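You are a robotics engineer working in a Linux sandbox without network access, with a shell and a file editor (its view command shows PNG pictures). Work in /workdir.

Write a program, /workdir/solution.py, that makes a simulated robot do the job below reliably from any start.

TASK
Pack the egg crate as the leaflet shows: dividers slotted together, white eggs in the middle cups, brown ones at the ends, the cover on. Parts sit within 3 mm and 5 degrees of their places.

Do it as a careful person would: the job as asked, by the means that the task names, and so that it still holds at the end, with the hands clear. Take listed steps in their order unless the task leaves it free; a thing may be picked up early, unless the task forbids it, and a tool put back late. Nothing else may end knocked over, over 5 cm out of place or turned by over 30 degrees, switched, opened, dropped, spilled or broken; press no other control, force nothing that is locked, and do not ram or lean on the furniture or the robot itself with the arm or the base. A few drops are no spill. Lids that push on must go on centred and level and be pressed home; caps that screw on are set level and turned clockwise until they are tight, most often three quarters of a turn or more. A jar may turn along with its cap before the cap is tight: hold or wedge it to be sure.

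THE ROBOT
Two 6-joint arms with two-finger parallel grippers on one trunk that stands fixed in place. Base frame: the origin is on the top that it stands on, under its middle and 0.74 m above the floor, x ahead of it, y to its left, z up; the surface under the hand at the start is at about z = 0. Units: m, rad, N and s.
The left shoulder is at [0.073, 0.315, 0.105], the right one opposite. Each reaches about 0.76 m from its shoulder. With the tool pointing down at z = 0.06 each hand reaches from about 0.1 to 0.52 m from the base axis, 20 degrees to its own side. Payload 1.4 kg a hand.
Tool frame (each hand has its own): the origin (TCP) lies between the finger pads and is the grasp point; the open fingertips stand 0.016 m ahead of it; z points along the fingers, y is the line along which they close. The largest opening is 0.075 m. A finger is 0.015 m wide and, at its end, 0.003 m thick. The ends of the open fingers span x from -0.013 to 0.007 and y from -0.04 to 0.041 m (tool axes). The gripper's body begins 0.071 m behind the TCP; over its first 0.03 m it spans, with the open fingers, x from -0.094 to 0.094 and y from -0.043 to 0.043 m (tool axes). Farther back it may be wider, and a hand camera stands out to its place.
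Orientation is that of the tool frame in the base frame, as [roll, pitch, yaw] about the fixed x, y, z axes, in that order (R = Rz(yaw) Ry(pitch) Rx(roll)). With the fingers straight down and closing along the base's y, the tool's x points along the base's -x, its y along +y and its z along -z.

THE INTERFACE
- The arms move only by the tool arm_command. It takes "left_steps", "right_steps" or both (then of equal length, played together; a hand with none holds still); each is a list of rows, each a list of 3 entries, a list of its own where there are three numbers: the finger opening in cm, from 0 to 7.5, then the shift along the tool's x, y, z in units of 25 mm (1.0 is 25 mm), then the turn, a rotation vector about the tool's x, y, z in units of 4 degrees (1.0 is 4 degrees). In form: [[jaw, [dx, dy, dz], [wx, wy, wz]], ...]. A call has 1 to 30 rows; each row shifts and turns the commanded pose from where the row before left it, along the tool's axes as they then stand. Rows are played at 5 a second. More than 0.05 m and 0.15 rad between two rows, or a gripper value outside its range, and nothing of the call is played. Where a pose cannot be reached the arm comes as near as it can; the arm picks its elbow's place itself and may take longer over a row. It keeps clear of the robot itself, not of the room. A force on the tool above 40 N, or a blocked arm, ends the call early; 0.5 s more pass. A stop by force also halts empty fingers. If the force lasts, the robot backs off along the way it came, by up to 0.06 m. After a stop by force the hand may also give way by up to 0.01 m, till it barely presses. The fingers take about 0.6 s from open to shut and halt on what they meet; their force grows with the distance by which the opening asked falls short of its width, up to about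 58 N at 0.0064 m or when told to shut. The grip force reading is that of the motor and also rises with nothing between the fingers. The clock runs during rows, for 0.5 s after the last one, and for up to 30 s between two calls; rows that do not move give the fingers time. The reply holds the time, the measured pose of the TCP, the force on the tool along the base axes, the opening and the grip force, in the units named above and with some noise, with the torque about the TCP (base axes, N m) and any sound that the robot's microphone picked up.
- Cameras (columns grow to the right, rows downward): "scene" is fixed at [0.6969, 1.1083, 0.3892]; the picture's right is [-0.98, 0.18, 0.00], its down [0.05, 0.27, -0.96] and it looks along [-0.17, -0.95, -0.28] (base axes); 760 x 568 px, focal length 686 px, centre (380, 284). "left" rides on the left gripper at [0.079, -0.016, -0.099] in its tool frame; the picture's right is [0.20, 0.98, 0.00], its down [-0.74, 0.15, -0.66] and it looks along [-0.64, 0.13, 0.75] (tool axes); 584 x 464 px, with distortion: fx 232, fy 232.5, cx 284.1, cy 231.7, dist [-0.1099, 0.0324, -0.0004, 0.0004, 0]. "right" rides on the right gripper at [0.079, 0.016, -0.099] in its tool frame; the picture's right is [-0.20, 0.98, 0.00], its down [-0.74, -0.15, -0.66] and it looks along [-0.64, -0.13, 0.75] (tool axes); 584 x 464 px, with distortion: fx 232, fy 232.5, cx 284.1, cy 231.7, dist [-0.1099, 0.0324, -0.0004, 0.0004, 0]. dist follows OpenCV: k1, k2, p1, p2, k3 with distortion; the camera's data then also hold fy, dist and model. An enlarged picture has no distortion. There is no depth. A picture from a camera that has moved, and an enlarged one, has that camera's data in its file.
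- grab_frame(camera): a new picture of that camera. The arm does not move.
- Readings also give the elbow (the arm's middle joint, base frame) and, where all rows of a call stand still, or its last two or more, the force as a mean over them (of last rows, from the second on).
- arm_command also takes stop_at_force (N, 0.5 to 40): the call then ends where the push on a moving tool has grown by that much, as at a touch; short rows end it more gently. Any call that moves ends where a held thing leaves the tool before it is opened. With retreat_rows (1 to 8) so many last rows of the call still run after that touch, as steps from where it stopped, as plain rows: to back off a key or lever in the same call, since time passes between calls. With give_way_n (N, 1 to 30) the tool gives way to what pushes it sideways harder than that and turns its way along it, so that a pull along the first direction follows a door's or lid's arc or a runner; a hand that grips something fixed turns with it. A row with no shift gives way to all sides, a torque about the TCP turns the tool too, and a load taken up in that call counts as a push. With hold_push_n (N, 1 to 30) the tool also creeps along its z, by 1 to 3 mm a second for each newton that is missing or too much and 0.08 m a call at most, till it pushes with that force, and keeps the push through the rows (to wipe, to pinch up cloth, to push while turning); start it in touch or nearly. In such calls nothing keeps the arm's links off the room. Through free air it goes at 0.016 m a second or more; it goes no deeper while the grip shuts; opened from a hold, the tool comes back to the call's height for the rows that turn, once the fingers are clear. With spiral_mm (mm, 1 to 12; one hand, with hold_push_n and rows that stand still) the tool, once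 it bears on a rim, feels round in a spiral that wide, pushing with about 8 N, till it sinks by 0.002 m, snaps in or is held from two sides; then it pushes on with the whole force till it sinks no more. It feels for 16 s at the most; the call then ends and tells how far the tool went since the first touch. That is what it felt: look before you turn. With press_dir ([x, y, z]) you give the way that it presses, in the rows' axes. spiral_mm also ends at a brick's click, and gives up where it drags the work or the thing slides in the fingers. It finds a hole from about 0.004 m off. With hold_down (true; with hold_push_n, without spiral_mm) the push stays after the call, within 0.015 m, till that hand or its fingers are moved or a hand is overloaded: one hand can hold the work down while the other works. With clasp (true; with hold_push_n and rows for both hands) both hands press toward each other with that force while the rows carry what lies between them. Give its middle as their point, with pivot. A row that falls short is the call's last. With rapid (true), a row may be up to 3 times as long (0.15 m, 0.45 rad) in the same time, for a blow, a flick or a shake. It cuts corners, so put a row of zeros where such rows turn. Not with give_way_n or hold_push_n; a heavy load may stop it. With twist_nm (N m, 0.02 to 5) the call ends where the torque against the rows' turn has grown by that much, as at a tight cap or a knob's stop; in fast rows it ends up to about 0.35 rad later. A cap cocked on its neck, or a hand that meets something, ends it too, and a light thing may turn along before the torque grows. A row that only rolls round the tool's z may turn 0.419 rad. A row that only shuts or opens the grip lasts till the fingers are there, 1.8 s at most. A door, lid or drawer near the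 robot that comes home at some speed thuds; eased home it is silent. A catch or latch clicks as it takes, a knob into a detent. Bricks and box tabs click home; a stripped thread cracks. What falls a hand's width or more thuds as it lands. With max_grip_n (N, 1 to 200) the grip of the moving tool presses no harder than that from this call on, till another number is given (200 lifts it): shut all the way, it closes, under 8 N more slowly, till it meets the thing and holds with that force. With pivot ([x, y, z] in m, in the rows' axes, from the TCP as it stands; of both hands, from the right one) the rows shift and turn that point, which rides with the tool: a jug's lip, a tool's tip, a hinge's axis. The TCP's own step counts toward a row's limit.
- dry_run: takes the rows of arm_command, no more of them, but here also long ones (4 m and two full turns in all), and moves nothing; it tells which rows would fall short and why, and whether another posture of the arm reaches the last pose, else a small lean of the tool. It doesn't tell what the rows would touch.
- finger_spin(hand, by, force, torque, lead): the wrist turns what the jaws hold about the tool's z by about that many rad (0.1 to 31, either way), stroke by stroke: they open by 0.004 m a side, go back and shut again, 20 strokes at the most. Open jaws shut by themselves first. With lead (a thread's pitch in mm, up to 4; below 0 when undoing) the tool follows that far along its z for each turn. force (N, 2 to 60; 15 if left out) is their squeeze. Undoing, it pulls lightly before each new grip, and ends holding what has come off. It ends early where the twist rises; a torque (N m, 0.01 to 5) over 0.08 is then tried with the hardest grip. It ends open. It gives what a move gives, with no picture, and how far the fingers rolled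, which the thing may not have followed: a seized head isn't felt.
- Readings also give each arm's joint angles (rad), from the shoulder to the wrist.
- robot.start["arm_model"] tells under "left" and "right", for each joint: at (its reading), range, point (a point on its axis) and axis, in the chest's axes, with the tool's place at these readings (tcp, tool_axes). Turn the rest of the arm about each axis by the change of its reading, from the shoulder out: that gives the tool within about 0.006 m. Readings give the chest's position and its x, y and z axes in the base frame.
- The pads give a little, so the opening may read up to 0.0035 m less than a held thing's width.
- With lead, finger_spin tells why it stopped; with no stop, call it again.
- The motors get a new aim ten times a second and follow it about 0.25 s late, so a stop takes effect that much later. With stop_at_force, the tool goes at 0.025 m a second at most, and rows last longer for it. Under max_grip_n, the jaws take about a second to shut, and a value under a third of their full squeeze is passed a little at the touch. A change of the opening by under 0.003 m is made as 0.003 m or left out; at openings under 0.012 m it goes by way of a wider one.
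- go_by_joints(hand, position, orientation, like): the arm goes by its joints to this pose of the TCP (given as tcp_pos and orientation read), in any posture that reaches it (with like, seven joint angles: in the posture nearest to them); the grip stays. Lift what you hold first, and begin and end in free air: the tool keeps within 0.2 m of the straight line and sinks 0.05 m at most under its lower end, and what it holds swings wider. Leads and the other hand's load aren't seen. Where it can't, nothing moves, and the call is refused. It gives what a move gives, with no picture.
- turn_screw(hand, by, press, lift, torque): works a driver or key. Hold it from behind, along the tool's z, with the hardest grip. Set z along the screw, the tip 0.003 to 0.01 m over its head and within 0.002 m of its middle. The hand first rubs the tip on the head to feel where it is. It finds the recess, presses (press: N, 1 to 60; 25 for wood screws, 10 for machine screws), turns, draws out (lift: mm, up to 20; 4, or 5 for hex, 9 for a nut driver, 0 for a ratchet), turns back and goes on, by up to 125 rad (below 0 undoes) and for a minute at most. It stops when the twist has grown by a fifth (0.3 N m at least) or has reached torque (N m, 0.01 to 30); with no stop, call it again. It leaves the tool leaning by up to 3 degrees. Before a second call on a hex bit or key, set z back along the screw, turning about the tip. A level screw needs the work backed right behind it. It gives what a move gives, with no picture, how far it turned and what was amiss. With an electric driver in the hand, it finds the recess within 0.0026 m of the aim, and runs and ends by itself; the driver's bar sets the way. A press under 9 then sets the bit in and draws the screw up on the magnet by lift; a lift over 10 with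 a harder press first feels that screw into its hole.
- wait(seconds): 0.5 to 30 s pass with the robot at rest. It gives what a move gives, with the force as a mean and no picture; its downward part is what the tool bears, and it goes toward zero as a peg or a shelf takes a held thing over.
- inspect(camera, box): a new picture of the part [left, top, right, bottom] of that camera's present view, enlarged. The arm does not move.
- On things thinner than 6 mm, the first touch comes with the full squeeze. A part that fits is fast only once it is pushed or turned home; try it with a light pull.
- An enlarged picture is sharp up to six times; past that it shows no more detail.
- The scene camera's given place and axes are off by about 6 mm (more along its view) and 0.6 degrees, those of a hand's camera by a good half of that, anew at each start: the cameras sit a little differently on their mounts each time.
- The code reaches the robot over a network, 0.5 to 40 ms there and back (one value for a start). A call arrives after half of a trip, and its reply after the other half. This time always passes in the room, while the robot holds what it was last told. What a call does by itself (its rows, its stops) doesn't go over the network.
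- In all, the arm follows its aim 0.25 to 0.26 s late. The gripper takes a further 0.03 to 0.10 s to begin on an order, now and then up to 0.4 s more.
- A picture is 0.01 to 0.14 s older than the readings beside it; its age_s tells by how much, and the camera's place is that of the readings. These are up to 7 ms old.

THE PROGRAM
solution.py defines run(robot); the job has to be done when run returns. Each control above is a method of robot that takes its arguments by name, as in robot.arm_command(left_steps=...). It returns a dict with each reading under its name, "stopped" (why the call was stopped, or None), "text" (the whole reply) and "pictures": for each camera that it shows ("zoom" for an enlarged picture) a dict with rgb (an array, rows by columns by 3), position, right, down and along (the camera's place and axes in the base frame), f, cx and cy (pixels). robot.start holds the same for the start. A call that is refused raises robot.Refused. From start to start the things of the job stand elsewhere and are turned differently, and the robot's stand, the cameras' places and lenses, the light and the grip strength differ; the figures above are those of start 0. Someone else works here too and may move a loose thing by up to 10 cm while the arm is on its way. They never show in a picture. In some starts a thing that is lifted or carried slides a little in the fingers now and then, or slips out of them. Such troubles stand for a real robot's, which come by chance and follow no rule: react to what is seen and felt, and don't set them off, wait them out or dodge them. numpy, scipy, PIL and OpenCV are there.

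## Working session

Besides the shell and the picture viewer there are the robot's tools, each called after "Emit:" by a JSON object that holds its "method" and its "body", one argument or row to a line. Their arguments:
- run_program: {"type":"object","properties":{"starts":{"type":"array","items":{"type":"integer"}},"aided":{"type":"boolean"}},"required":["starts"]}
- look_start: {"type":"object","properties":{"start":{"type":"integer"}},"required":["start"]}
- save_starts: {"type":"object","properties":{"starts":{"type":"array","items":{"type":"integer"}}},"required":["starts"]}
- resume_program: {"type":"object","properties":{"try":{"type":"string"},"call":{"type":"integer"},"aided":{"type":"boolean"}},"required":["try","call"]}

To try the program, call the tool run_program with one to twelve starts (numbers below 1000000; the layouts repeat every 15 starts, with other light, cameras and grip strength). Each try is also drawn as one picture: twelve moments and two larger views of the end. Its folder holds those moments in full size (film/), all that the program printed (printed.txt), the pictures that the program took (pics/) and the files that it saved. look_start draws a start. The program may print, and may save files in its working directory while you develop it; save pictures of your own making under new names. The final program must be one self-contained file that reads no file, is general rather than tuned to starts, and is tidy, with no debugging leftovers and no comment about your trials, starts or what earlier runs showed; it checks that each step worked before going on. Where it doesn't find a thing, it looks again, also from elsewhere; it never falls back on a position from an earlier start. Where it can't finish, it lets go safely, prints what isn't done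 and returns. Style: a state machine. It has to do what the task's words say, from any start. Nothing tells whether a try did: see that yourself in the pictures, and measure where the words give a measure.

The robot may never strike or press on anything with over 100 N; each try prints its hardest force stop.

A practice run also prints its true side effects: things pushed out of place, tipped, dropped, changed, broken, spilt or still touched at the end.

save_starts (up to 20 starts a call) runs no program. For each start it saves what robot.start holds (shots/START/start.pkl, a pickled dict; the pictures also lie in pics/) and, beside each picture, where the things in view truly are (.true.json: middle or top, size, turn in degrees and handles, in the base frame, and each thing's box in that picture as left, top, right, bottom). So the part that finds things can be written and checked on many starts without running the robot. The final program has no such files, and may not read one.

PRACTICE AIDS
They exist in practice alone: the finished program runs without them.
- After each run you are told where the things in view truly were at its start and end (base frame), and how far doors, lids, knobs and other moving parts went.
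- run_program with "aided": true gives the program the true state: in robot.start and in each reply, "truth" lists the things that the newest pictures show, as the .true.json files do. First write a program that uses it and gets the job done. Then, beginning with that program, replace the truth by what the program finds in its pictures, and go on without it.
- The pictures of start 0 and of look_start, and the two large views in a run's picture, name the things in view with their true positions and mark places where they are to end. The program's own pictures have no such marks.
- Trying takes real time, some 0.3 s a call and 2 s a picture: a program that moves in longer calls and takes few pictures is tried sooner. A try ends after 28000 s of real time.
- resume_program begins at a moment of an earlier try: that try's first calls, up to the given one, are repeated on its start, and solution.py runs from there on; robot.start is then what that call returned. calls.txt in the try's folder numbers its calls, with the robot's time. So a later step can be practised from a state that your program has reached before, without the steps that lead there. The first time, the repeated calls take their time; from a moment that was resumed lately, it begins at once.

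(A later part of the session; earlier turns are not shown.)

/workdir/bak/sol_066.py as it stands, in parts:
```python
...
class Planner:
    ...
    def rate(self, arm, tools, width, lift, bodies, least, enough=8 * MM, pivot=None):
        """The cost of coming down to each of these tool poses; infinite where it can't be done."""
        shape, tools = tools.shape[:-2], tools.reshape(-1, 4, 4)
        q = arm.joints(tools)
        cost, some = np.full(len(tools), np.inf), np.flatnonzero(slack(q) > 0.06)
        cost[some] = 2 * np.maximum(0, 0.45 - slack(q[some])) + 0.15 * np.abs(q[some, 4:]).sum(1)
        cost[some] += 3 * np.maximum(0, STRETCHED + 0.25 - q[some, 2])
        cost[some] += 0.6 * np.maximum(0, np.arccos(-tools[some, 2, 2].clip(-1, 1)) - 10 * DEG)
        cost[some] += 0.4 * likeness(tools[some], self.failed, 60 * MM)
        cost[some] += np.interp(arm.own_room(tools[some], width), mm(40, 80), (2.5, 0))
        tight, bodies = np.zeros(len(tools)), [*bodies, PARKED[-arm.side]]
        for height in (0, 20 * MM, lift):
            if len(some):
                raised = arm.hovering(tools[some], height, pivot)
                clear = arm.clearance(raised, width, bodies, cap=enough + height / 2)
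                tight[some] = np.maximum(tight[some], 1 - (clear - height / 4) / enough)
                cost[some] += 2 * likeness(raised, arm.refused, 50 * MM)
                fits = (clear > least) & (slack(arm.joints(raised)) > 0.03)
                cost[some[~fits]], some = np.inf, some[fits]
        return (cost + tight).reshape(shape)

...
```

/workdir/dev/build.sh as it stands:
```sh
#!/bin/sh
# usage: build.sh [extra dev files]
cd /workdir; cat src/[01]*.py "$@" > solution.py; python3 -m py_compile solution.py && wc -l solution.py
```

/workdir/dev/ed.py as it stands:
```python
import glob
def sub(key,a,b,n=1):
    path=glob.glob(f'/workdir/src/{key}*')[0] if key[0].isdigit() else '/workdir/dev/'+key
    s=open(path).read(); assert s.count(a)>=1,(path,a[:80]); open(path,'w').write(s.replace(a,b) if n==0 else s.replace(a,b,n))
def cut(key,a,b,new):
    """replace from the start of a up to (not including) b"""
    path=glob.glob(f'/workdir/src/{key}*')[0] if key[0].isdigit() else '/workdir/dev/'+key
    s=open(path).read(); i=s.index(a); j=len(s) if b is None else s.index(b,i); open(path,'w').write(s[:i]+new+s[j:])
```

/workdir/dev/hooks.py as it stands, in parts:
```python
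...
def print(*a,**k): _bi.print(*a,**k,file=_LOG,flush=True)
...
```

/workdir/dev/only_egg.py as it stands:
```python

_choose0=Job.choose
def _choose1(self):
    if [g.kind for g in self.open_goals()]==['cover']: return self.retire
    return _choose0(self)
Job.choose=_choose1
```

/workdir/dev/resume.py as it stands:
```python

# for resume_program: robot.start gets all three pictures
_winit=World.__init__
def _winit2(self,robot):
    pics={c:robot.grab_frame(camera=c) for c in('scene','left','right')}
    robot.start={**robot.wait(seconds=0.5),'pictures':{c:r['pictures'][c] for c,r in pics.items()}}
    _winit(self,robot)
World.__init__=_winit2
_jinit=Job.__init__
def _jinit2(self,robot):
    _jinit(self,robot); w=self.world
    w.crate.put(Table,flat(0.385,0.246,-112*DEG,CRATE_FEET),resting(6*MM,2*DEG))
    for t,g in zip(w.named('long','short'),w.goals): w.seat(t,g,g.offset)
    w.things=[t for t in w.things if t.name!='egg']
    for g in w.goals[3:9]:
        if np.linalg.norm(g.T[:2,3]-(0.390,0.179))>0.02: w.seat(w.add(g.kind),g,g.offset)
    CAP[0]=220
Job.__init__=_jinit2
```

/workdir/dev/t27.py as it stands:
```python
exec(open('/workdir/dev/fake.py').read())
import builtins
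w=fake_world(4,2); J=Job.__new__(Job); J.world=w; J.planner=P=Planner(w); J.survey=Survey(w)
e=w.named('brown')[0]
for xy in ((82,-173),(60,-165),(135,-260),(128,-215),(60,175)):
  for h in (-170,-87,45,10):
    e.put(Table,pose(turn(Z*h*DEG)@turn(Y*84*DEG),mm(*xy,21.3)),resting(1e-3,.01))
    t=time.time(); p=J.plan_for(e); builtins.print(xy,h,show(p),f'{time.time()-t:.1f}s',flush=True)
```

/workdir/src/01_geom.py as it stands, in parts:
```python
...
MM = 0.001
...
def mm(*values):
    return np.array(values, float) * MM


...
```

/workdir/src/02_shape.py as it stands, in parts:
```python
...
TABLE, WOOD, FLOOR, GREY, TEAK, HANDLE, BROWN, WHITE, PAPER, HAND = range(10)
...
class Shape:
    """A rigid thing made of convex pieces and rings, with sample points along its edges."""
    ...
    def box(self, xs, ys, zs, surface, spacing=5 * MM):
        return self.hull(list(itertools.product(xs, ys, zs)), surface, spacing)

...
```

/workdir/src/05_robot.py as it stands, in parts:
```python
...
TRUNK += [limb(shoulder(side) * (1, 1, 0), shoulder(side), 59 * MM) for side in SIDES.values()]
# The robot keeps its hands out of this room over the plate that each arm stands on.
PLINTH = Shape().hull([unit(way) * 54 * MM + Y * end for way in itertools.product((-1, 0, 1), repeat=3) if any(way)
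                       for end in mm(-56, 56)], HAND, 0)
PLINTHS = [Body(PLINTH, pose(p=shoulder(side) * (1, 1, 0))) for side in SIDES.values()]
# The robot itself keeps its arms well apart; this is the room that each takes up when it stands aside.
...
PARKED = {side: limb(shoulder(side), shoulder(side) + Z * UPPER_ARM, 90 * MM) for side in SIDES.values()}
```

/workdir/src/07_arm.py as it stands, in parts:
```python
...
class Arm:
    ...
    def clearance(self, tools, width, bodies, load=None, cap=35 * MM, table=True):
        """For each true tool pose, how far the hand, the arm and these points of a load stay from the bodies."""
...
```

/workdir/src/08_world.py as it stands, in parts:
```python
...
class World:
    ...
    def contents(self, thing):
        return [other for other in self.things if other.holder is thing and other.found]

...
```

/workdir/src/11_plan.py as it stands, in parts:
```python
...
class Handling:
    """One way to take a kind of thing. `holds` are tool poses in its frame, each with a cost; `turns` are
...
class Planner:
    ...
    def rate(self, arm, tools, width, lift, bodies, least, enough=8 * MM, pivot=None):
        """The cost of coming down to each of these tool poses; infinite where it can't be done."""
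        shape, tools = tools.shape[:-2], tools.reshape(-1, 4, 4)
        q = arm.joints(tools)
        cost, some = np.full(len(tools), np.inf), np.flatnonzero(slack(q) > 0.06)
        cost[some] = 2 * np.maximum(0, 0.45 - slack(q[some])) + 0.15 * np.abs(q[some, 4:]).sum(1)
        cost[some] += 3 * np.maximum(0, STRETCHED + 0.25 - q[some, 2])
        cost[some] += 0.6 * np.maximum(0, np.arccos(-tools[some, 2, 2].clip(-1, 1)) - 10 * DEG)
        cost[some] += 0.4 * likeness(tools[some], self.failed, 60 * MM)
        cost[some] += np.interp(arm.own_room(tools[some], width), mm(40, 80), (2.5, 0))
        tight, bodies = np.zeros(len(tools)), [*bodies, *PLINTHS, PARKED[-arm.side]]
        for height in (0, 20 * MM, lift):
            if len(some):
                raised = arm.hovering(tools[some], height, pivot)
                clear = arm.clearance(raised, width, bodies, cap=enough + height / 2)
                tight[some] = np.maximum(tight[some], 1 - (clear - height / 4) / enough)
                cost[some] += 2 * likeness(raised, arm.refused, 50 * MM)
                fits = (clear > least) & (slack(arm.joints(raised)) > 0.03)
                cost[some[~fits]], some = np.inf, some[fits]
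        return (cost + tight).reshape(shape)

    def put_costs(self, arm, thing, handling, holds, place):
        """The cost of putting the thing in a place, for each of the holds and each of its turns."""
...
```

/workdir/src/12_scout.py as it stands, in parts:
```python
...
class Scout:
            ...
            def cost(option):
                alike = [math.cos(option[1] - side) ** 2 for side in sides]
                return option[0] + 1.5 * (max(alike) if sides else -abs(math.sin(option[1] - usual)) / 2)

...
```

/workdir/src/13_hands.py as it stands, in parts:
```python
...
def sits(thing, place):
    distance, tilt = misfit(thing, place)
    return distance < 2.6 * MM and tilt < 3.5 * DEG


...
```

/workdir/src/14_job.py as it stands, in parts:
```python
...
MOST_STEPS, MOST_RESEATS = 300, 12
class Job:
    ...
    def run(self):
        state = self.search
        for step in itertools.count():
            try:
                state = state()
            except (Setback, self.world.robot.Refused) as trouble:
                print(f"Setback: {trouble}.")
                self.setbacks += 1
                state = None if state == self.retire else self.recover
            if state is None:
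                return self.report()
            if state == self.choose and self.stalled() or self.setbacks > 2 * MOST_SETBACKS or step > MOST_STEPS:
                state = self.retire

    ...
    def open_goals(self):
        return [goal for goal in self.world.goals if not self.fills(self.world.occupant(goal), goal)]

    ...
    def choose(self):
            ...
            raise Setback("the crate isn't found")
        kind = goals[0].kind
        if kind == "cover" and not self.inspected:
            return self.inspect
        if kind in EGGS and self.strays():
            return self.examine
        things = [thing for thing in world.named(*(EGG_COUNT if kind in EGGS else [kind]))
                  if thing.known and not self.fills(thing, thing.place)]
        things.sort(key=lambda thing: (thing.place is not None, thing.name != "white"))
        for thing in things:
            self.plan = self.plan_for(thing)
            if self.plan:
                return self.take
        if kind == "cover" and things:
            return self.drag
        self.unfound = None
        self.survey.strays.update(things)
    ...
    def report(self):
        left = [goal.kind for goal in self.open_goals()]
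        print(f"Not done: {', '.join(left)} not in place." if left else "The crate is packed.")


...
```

```bash
cd /workdir && python3 - <<'E'
exec(open('/workdir/dev/ed.py').read())
cut('05','# The robot keeps its hands out of this room','PLINTHS =','''# The robot keeps its hands out of about this room over the plate that each arm stands on.
PLINTH = Shape().box(mm(-48, 48), mm(-113, 113), mm(-60, 56), HAND, 0)
''')
sub('11',"[*bodies, *PLINTHS, PARKED[-arm.side]]","[*bodies, PARKED[-arm.side]]")
sub('11','''                cost[some[~fits]], some = np.inf, some[fits]
''','''                cost[some[~fits]], some = np.inf, some[fits]
        if len(some):
            cost[some] -= 0.4 / MM * arm.clearance(tools[some], width, PLINTHS, cap=0.0, table=False)
''')
E
grep -n "def distance" -A14 src/02_shape.py | sed -n 1,70p; cd /tmp && time python3 /workdir/dev/t27.py; cd /workdir; awk 'length>120' src/*.py
```

```text
55:    def distance(self, points):
56-        """A lower bound of each point's distance."""
57-        gaps = [(points @ planes[:, :3].T + planes[:, 3]).max(1) for planes, _ in self.pieces]
58-        gaps += [np.maximum(np.linalg.norm(points[:, :2] - (x, y), axis=1) - outer, points[:, 2] - top)
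59-                 for x, y, _, outer, _, top in self.rings]
60-        return np.min(gaps, axis=0)
61-
62-    def cast(self, eye, rays):
63-        """Distance, normal and surface of the first hit of each ray."""
64-        dist, normal, surface = np.full(len(rays), np.inf), np.zeros_like(rays), np.zeros(len(rays), int)
65-
66-        def take(hit, t, n, kind):
67-            hit = hit & (t > 0) & (t < dist)
68-            dist[hit], normal[hit], surface[hit] = t[hit], np.broadcast_to(n, rays.shape)[hit], kind
69-
--
121:    def distance(self, points):
122-        radius = np.linalg.norm(points[:, :2], axis=1)
123-        slope = self.slope[::6]
124-        reach = self.r[::6] * np.sin(slope) + self.z[::6] * np.cos(slope)
125-        return (radius[:, None] * np.sin(slope) + points[:, 2:] * np.cos(slope) - reach).max(1)
126-
127-    def cast(self, eye, rays):
128-        """Meets each ray with the ellipsoid that is as wide as the egg at that height."""
129-        t = -rays @ eye
130-        for _ in range(3):
131-            swell = 1 + self.taper * np.clip((eye[2] + t * rays[:, 2]) / self.axes[2], -1, 1)
132-            axes = self.axes * np.c_[swell, swell, np.ones(len(rays))] - 0.2 * MM
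133-            o, d = eye / axes, rays / axes
134-            a, b = (d * d).sum(1), (d * o).sum(1)
135-            root = b * b - a * ((o * o).sum(1) - 1)
--
178:    def distance(self, points, cap):
179-        """Each point's distance, counted up to `cap`."""
180-        local = apply(inv(self.T), points)
181-        near = ((local > self.low - cap) & (local < self.high + cap)).all(-1)
182-        result = np.full(near.shape, cap)
183-        if near.any():
184-            result[near] = np.minimum(self.shape.distance(local[near]), cap)
185-        return result
186-
187-
188-def cast_all(bodies, eye, rays):
189-    """First hits among the bodies: distance, normal, surface and the body's index (-1: the table)."""
190-    dist, normal = np.full(len(rays), np.inf), np.tile(Z, (len(rays), 1))
191-    surface, index = np.full(len(rays), TABLE), np.full(len(rays), -1)
192-    for k, body in enumerate(bodies):
(82, -173) -170 left BY_SHELL_TIGHTLY c12.14 tilt 30 hold [-7.349 -4.243  1.442] -> egg [211.  15.] -135 7.2s
(82, -173) -87 right BY_SHELL_TIGHTLY c9.67 tilt 31 hold [-6.928  4.     7.   ] -> egg [211.    125.309] -135 2.8s
(82, -173) 45 right BY_SHELL c7.45 tilt 14 hold [-8.715  0.     2.947] -> egg [155.846 -40.154] -135 6.8s
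(82, -173) 10 right BY_SHELL_TIGHTLY c10.26 tilt 37 hold [-8.093  2.168  5.961] -> egg [211.  15.] -135 10.1s
(60, -165) -170 left BY_SHELL_TIGHTLY c8.59 tilt 30 hold [-7.349 -4.243  1.442] -> egg [211.  15.] -135 8.4s
(60, -165) -87 right BY_SHELL_TIGHTLY c11.10 tilt 45 hold [-5.657  5.657  7.   ] -> egg [211.    125.309] -135 1.8s
(60, -165) 45 right BY_SHELL_TIGHTLY c4.69 tilt 14 hold [-8.715  0.     2.947] -> egg [155.846 -40.154] -135 7.5s
(60, -165) 10 right BY_SHELL_TIGHTLY c7.04 tilt 37 hold [-8.093  2.168  5.961] -> egg [211.  15.] -135 10.9s
(135, -260) -170 right BY_SHELL_TIGHTLY c9.07 tilt 31 hold [-6.928 -4.     7.   ] -> egg [211.    125.309] -135 1.7s
(135, -260) -87 right BY_TIPS c10.60 tilt 16 hold [-8.633 -1.31   0.   ] -> egg [155.846 -40.154] -135 1.9s
(135, -260) 45 right BY_SHELL c6.71 tilt 37 hold [-8.093  2.168  5.961] -> egg [211.  15.] -135 4.2s
(135, -260) 10 right BY_SHELL c5.71 tilt 28 hold [-8.383  2.246  4.469] -> egg [155.846 -40.154] -135 2.7s
(128, -215) -170 right BY_SHELL c6.40 tilt 16 hold [-7.727 -2.071  7.   ] -> egg [211.    125.309] -135 3.4s
(128, -215) -87 right BY_TIPS c8.76 tilt 31 hold [-8.678  0.969  0.   ] -> egg [155.846 -40.154] -135 2.6s
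(128, -215) 45 left BY_SHELL c6.60 tilt 44 hold [-2.461  0.    11.878] -> brown [385.661 312.869] -112 6.2s
(128, -215) 10 right BY_SHELL c4.17 tilt 28 hold [-8.383  2.246  4.469] -> egg [155.846 -40.154] -135 6.2s
(60, 175) -170 left BY_TIPS c10.48 tilt 16 hold [-8.633 -1.31   0.   ] -> egg [211.    125.309] -135 8.4s
(60, 175) -87 left BY_SHELL c5.79 tilt 14 hold [-8.715  0.     2.947] -> egg [266.154  70.154] -135 3.6s
(60, 175) 45 left BY_SHELL_TIGHTLY c12.54 tilt 16 hold [-7.727 -2.071  7.   ] -> egg [211.    125.309] -135 4.9s
(60, 175) 10 left BY_TIPS c10.74 tilt 16 hold [-8.633  1.31   0.   ] -> egg [211.    125.309] -135 8.5s
real	1m50.589s
user	1m49.371s
sys	0m0.105s
```

```bash
cd /workdir && cat dev/job.py | head -70; sh dev/build.sh dev/hooks.py dev/resume.py dev/only_egg.py dev/job.py
```

```text
def _wrap(name):
    f=getattr(Job,name)
    def g(self):
        print(f'== {name} call {LAST.get("n")} cpu {_tm.process_time()-_T0:.0f}')
        if name=='recover': LAST['sb']=LAST.get('sb',0)+1
        st=set(self.survey.strays); r=f(self)
        if name=='search': print('   missing',self.survey.missing(),compare(self.world))
        if name=='search':
            for t in self.world.things:
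                if t.fallen and t.found: print('   FALLEN',t.name,t.at*1e3,_near(t))
        if name in('choose','uncover') and r==self.take:
            p=self.plan; T=p.thing.T@p.hold
            print(f'   PLAN {p.arm.name} {p.thing.name} at {p.thing.at*1e3} {[k for k,v in globals().items() if v is p.handling][0]} cost {p.cost:.2f} tilt {angle(T[:3,2],-Z)/DEG:.0f} -> {p.place.kind} {p.place.T[:3,3]*1e3}')
        if name in('put','take'): print('   ',self.plan.thing.name,_near(self.plan.thing))
        if name=='examine':
            for t in self.world.named(*EGG_COUNT):
                if t in st and t not in self.survey.strays: print('   EXAM',t.name,getattr(t.holder,'name',''),t.place and t.place.kind,_near(t))
        if name=='inspect':
            for t in self.world.contents(self.world.crate): print('   INSP',t.name,t.place and fmt(gap(np.eye(4),inv(t.place.T)@t.T)),_near(t))
        return r
    setattr(Job,name,g)
_T0=_tm.process_time()
for _n in ('search','choose','take','put','drag','examine','inspect','recover','retire','uncover'): _wrap(_n)
_steer=Hands.steer
def _steer2(self,arm,miss,drop):
    print(f'      steer z {arm.load.at[2]*1e3:.1f} miss {fmt(miss)} drop {drop*1e3:.1f} Fz {arm.force[2]}')
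    return _steer(self,arm,miss,drop)
Hands.steer=_steer2
_grip=Arm.grip
def _grip2(self,*a):
    _grip(self,*a); print(f'      grip {a} -> {self.width*1e3:.1f}')
Arm.grip=_grip2
_look=Hands.look
def _look2(self,camera,*things,**k):
    try: _look(self,camera,*things,**k)
    finally:
        w=self.world; c=[x for x in _truth() if 'egg crate' in x['name']]
        for a in w.arms:
            if a.load and c and w.crate in things:
                th=a.load; mid=apply(th.T,(th.shape.corners.min(0)+th.shape.corners.max(0))/2)
                key={'long':'long div','short':'short div'}.get(th.name,th.name); xs=[x for x in _truth() if key in x['name']]
                if xs:
                    x=min(xs,key=lambda x:np.linalg.norm(mid-x['centre'])); C=truth_T(c[0],CRATE_FEET)
                    if C[:3,0]@w.crate.T[:3,0]<0: C=C@flat(0,0,math.pi)
                    d=apply(inv(w.crate.T),mid)-apply(inv(C),x['centre'])
                    print(f"   HELD {th.name} est-true {d*1e3} yaw {math.remainder((yaw_of(th.T)-yaw_of(w.crate.T))/DEG-x['yaw']+c[0]['yaw'],180):.1f} tilt {x.get('tilt')}/{angle(th.T[:3,2],Z)/DEG:.1f}")
Hands.look=_look2
SAVE[:]=[1,'long','short','cover']; VERB[0]=0
def _body(robot):
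    job=Job(robot)
    try: job.run()
    except Exception:
        import traceback; print(traceback.format_exc()); _bi.print(traceback.format_exc()[-600:])
    _bi.print(f'setbacks {LAST.get("sb",0)} reseats {job.reseats} open {[g.kind for g in job.open_goals()]} calls {LAST.get("n")} cpu {_tm.process_time()-_T0:.0f}')
run=dev_run(_body)
2775 solution.py
```

Emit:
{"method": "resume_program", "body": {
  "try": "057_start64",
  "call": 279,
  "aided": true
}}

```text
start 64: the program ran to its end; ended at 567 s after 144 calls; force stops 0; side effects: none; picture: runs/069_start64/film.png
truly, at the start (base frame, m): egg crate middle [0.391, 0.246, 0.014], turned -112.0 degrees; long divider middle [0.583, 0.435, 0.019], turned -135.0 degrees; short divider middle [0.52, 0.499, 0.019], turned -135.0 degrees; short divider middle [0.552, 0.467, 0.019], turned -135.0 degrees; brown hen egg middle [0.211, 0.015, 0.038], turned -135.0 degrees; white hen egg middle [0.267, 0.07, 0.038], turned -135.0 degrees; brown hen egg middle [0.156, -0.04, 0.038], turned -135.0 degrees; brown hen egg middle [0.211, 0.125, 0.038], turned -135.0 degrees; white hen egg middle [0.101, 0.015, 0.038], turned -135.0 degrees; brown hen egg middle [0.156, 0.07, 0.038], turned -135.0 degrees; crate cover middle [0.747, 0.358, 0.047], turned -147.0 degrees; leaflet middle [0.499, -0.087, 0.133], turned -138.0 degrees
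truly, at the end (base frame, m): egg crate middle [0.391, 0.246, 0.014], turned -112.0 degrees; long divider middle [0.391, 0.245, 0.024], turned -112.0 degrees; short divider middle [0.402, 0.273, 0.024], turned 158.0 degrees; short divider middle [0.38, 0.218, 0.024], turned 158.0 degrees; brown hen egg middle [0.386, 0.312, 0.041], turned -53.0 degrees; white hen egg middle [0.363, 0.257, 0.041], turned -156.0 degrees; brown hen egg middle [0.396, 0.179, 0.041], turned 77.0 degrees; brown hen egg middle [0.34, 0.201, 0.041], turned -67.0 degrees; white hen egg middle [0.418, 0.234, 0.041], turned 38.0 degrees; brown hen egg middle [0.441, 0.29, 0.041], turned -36.0 degrees; crate cover middle [0.747, 0.358, 0.047], turned -147.0 degrees; leaflet middle [0.499, -0.087, 0.133], turned -138.0 degrees
setbacks 1 reseats 0 open ['cover'] calls 144 cpu 52
```

```bash
cd /workdir; grep -n -E "PLAN|Setback|TRUE|grip |EXAM|doesn't|steer|!!" runs/069_*/log.txt | cut -c1-190 | head -60
```

```text
88:   EXAM brown  None TRUE d[-13.01   1.87   0.12] tilt 84 (est 82.0)
90:   PLAN right brown at [  68.99 -171.13   21.12] BY_TIPS cost 8.76 tilt 17 -> egg [201.86  16.12  38.51]
93:   GLANCE 82.0 -> TRUE d[-8.89  3.94 -0.17] tilt 84 (est 83.3)
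97:      grip (0, 14) -> 55.6
99:    brown TRUE d[-10.39   2.23  -0.52] tilt 84 (est 83.6)
105:Setback: things have moved.
115:   GLANCE 84.2 -> TRUE d[-9.61  1.72 -0.66] tilt 110 (est 108.6)
118:      steer z 46.9 miss (-0.0 0.0 -5.0 | -0.98 0.05 1.30) drop 6.5 Fz -1.4
119:      steer z 41.0 miss (-0.4 -0.2 -1.5 | -0.46 -0.15 0.77) drop 6.5 Fz -0.5
120:      grip (np.float64(0.068),) -> 68.3
125:    brown TRUE d[-10.65   2.26  -2.67] tilt 73 (est 94.4)
127:   PLAN left brown at [198.35  16.26  36.33] BY_SHELL cost 3.20 tilt 16 -> egg [201.76 126.47  38.55]
130:   GLANCE 94.4 -> TRUE d[-9.67  1.03 -0.95] tilt 73 (est 72.6)
136:      grip (0, 14) -> 41.3
138:    brown TRUE d[-8.69  2.9  -1.51] tilt 76 (est 76.0)
143:   GLANCE 44.9 -> TRUE d[-9.39  0.82 -0.44] tilt 45 (est 44.8)
146:      steer z 47.0 miss (0.4 -0.3 -5.0 | -0.03 -0.07 0.15) drop 6.5 Fz 0.4
147:      steer z 39.9 miss (0.3 0.3 -0.8 | -0.00 -0.04 0.15) drop 6.5 Fz -1.2
148:      steer z 37.9 miss (-0.0 0.2 0.4 | -0.09 0.12 0.16) drop 6.5 Fz 3.1
149:      grip (np.float64(0.052000000000000005),) -> 52.4
152:    brown TRUE d[-8.34  2.21 -1.35] tilt 44 (est 54.9)
154:   PLAN left brown at [206.66 131.21  37.65] BY_SHELL cost 1.79 tilt 25 -> brown [385.92 179.77  40.46]
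157:   GLANCE 54.9 -> TRUE d[-8.98  1.73 -0.46] tilt 44 (est 46.0)
163:      grip (0, 14) -> 41.6
165:    brown TRUE d[-9.02  2.98 -1.64] tilt 44 (est 45.5)
171:   GLANCE 0.7 -> TRUE d[-10.14   1.23  -0.68] tilt 1 (est 0.5)
175:      steer z 48.6 miss (-0.1 0.1 -4.9 | 0.20 0.03 0.05) drop 6.5 Fz -0.4
176:      steer z 42.4 miss (0.4 0.1 -1.1 | 0.25 0.03 0.06) drop 6.5 Fz -0.8
177:      steer z 39.6 miss (0.3 -0.0 0.5 | 0.16 -0.05 0.06) drop 6.5 Fz 1.8
178:      grip (np.float64(0.052000000000000005),) -> 51.6
181:    brown TRUE d[-10.29   0.73  -0.46] tilt 1 (est 1.2)
```

```bash
cd /workdir && python3 - <<'E'
import glob,re
for f in sorted(glob.glob('runs/0[56][0-9]_*/log.txt')):
    if int(f.split('/')[1][:3])<54: continue
    s=open(f).read()
    if 'is packed' not in s: continue
    i=s.rfind('== inspect'); blk=s[i:]
    L=[(m[1],m[2],m[3]) for m in re.finditer(r'INSP (\w+) .*? tilt (\w+) \(est ([\d.]+)\)',blk)]
    print(f.split('/')[1],' '.join(f'{n[0]}{t}/{e}' for n,t,e in L if n in('brown','white')))
E
```

```text
054_start37 b1/1.3 b1/0.3 w0/0.6 w1/1.1 b1/1.3 b1/1.9
054_start43 b1/0.9 b2/1.6 w0/0.9 w0/0.4 b1/1.1 b1/1.4
054_start45 b1/2.1 w0/1.5 b1/0.6 b1/0.7 w0/0.4 b1/2.5
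054_start46 b2/2.8 w2/2.2 b1/1.2 b2/1.9 w1/0.8 b1/2.1
054_start47 b1/1.3 b0/1.2 w1/1.1 w0/0.1 b1/0.7 b0/0.9
054_start48 b3/3.4 w2/2.5 b2/1.6 b1/1.7 w2/2.1 b1/1.1
055_start49 b1/1.8 w1/1.8 b2/1.5 b1/1.3 w1/1.7 b1/1.4
055_start51 b1/1.2 w1/2.5 b0/0.7 w1/0.2 b1/1.7 b1/1.0
055_start52 b2/3.1 b2/1.5 w1/0.9 w1/1.9 b1/1.1 b2/2.6
055_start54 b1/1.2 w0/0.8 w0/0.9 b1/1.4 b0/0.4 b1/2.0
055_start55 b2/2.1 w1/0.4 b0/0.4 w0/0.8 b3/2.9 b1/0.4
055_start56 w2/1.8 b2/2.4 b1/1.7 b1/0.9 w0/0.1 b1/1.9
055_start58 b0/0.2 w0/0.2 b2/2.4 b0/0.6 w0/0.5 b0/0.4
055_start59 b1/1.9 w0/0.9 w1/1.0 b1/0.9 b1/1.4 b1/1.1
056_start53 b1/1.4 w1/0.2 b0/0.5 w1/0.9 b1/1.0 b2/2.0
056_start57 b2/1.1 b2/2.5 w1/2.4 w1/1.6 b0/2.7 b1/0.4
059_start57 b1/1.4 w1/2.0 w2/1.8 b1/0.5 b3/2.6 b1/1.2
059_start61 w1/1.5 b1/1.5 b1/1.9 b2/2.0 b1/1.6 w1/0.2
059_start64 b1/1.4 w0/1.6 b1/1.6 b2/2.4 w2/1.4 b2/3.0
060_start62 b1/1.5 w1/0.7 b0/0.6 b1/1.5 w1/1.5 b1/0.9
067_start68 b1/1.8 w0/0.8 b1/1.1 w2/1.2 b3/2.3 b2/2.0
```

```bash
cd /workdir && python3 - <<'E'
exec(open('/workdir/dev/ed.py').read())
sub('14','''things.sort(key=lambda thing: (thing.place is not None, thing.name != "white"))''','''things.sort(key=lambda thing: (thing.holder is not world.crate, thing.name != "white", thing.place is not None))''')
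E
awk 'length>120' src/*.py; sed -n 1,32p src/01_geom.py; sed -n 1,78p src/11_plan.py; tail -12 src/05_robot.py; python3 -m pyflakes --version 2>/dev/null
```

```text
"""Packs the egg crate: the long divider, the two short ones, the eggs by colour, then the cover.

Each part has a solid model, whose edges are fitted to the pictures. A Kalman filter joins these fits into one
map of the parts, the cameras and the errors of the arms. A planner picks the arm, the hold and the way; the
hand looks before it grips, feels each part into its seat and looks again afterward. `Job`, at the end of the
file, is the state machine that orders these steps and recovers from those that fail.
"""
import copy
import functools
import itertools
import math

import cv2
import numpy as np
from scipy.linalg import block_diag
from scipy.spatial import ConvexHull
from scipy.spatial.transform import Rotation

MM = 0.001
DEG = math.pi / 180
X, Y, Z = np.eye(3)


def mm(*values):
    return np.array(values, float) * MM


def degrees(*values):
    return np.array(values, float) * DEG


# ---------------------------------------------------------------- poses


# ---------------------------------------------------------------- choosing holds

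class Handling:
    """One way to take a kind of thing. `holds` are tool poses in its frame, each with a cost; `turns` are
    the turns that leave the thing looking the same, and `leans` the angles in degrees at which it may be set down.
    In mm are given: its `width` between the fingers, their `opening` before the grip and at its `release`,
    the `lift` that frees it and the `least` room for the hand."""

    def __init__(self, holds, width, opening, release, lift, least=1, turns=2, leans=(0,), force=200):
        self.holds, self.costs = np.array([T for T, _ in holds]), np.array([cost for _, cost in holds])
        self.turns = np.array([flat(0, 0, 2 * math.pi * k / turns) for k in range(turns)])
        self.width, self.opening, self.release, self.lift, self.least = mm(width, opening, release, lift, least)
        self.leans, self.force = leans, force

    def lift_for(self, place):
        return 85 * MM if place.kind == "cover" else self.lift


def pinch(tip, R):
    """The tool pose with these axes whose fingertips reach down to this point."""
    return pose(R, tip - R[:, 2] * TIP + Z * 6 * MM * abs(R[2, 0]))


def cradle(point, R):
    """The tool pose with these axes that has this point between the middles of its pads."""
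    return pose(R, point - R @ mm(-3.5, 0, 8))


def egg_holds(cost):
    """Across the widest part of the shell, from above to well below it."""
    return [(cradle(mm(0, 0, 3.5), down(0, tilt)), cost) for tilt in np.arange(-90, 131, 10) * DEG]


def tilts(low, high):
    return np.arange(low, high + 1, 5) * DEG


BY_EDGE = Handling([(pinch(mm(x, 0, 13), down(0, tilt)), abs(x) / 125)
                    for tilt in tilts(-15, 45) for x in (0, -8, 8, -15, 15)],
                   width=4, opening=34, release=12, lift=55)
EGG_WAYS = dict(lift=55, turns=24, force=14)
CUP_LEANS = (0, 15, -15, 30, -30, 45, -45)
BY_SHELL = Handling(egg_holds(0), width=43, opening=60, release=52, leans=CUP_LEANS, **EGG_WAYS)
BY_SHELL_TIGHTLY = Handling(egg_holds(1), width=43, opening=50, release=50, least=-4, leans=CUP_LEANS, **EGG_WAYS)
BY_TIPS = Handling([(cradle(np.zeros(3), np.column_stack([Y, s * Z, s * X])), 2) for s in (1, -1)],
                   width=57, opening=70, release=68, least=-3, leans=(84, -84), **EGG_WAYS)
BY_HANDLE = Handling([(pinch(mm(x, 0, 77), down(0, tilt)), abs(x) / 40)
                      for tilt in tilts(-20, 35) for x in (0, 8, -8)],
                     width=16, opening=44, release=40, lift=45)
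BY_HANDLE_FROM_AFAR = Handling([(pinch(mm(x, 0, 78), down(0, tilt)), abs(x) / 40)
                                for tilt in tilts(0, 70) for x in (0, -8, -20)],
                               width=16, opening=44, release=40, lift=45)
BY_SLAT = Handling([(pinch(mm(x, 0, 58), down(0, tilt)), 0.6 + abs(x) / 60)
                    for tilt in tilts(0, 65) for x in (-50, -62, -74)],
                   width=26, opening=48, release=44, lift=40, least=3)
BY_END = Handling([(pinch(mm(x, y, 50), down(math.pi / 2, tilt)), 1.5)
                   for tilt in tilts(0, 55) for x in (-101.5, 101.5) for y in (-34, -28, -22, 30, 38)],
                  width=6, opening=30, release=26, lift=40, least=3)
BY_SIDE = Handling([(pinch(mm(x, y, 56), down(0, tilt)), 1.8 + abs(x) / 100)
                    for tilt in tilts(0, 65) for x in (0, -25, -50) for y in (-63.5, 63.5)],
                   width=22, opening=44, release=40, lift=40, least=3)
# The first ways bring a thing to its goal; the others will do to bring it nearer.
HANDLINGS = {"long": [BY_EDGE], "short": [BY_EDGE],
             "white": [BY_SHELL, BY_SHELL_TIGHTLY, BY_TIPS], "brown": [BY_SHELL, BY_SHELL_TIGHTLY, BY_TIPS],
             "cover": [BY_HANDLE, BY_HANDLE_FROM_AFAR, BY_SLAT, BY_END, BY_SIDE]}
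# Under this cost no other way is looked for.
EASY = 2.2


def leant(lean):
    """The pose on its place of a thing that leans by so many degrees."""
    return leaning(turn(Y * lean * DEG))


class Plan:
    """Which arm takes which thing by which hold, and in which place and pose it leaves it."""
    return Body(Shape().hull([(x, y, z) for x, y in ring for z in ends], HAND, 0), pose(swing(Z, b - a), a))


LIMB_RADIUS = 42 * MM
TRUNK = [limb(mm(0, 0, 0), mm(0, 0, 45), 53 * MM), limb(mm(0, 0, 70), mm(-170, 0, 540), 34 * MM)]
TRUNK += [limb(shoulder(side) * (1, 1, 0), shoulder(side), 59 * MM) for side in SIDES.values()]
# The robot keeps its hands out of about this room over the plate that each arm stands on.
PLINTH = Shape().box(mm(-48, 48), mm(-113, 113), mm(-60, 56), HAND, 0)
PLINTHS = [Body(PLINTH, pose(p=shoulder(side) * (1, 1, 0))) for side in SIDES.values()]
# The robot itself keeps its arms well apart; this is the room that each takes up when it stands aside.
ARM_SPACING = 20 * MM
PARKED = {side: limb(shoulder(side), shoulder(side) + Z * UPPER_ARM, 90 * MM) for side in SIDES.values()}
```

```bash
cd /workdir && python3 - <<'E'
exec(open('/workdir/dev/ed.py').read())
sub('11','''BY_TIPS = Handling(''','''# A lying egg that has no room beside it is taken lengthwise and laid in a cup.
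BY_TIPS = Handling(''')
sub('14','''            except (Setback, self.world.robot.Refused) as trouble:''','''            except (Setback, self.world.robot.Refused, np.linalg.LinAlgError) as trouble:''')
sub('14','''        left = [goal.kind for goal in self.open_goals()]
''','''        world, left = self.world, [goal.kind for goal in self.open_goals()]
        if self.reseats == MOST_RESEATS:
            left += [thing.name for thing in world.contents(world.crate) if thing.place and not sits(thing, thing.place)]
''')
E
awk 'length>120 {print FILENAME": "length}' src/*.py
```

```text
src/14_job.py: 121
```

```bash
cd /workdir && python3 - <<'E'
exec(open('/workdir/dev/ed.py').read())
sub('14','''            left += [thing.name for thing in world.contents(world.crate) if thing.place and not sits(thing, thing.place)]
''','''            left += [part.name for part in world.contents(world.crate) if part.place and not sits(part, part.place)]
''')
E
awk 'length>120 {print FILENAME": "length}' src/*.py; sh dev/build.sh; cp -r src bak/src_070; cp solution.py bak/sol_070.py; md5sum solution.py
```

```text
2582 solution.py
6927700cdbc02e7cbefadc2c3786e805  solution.py
```

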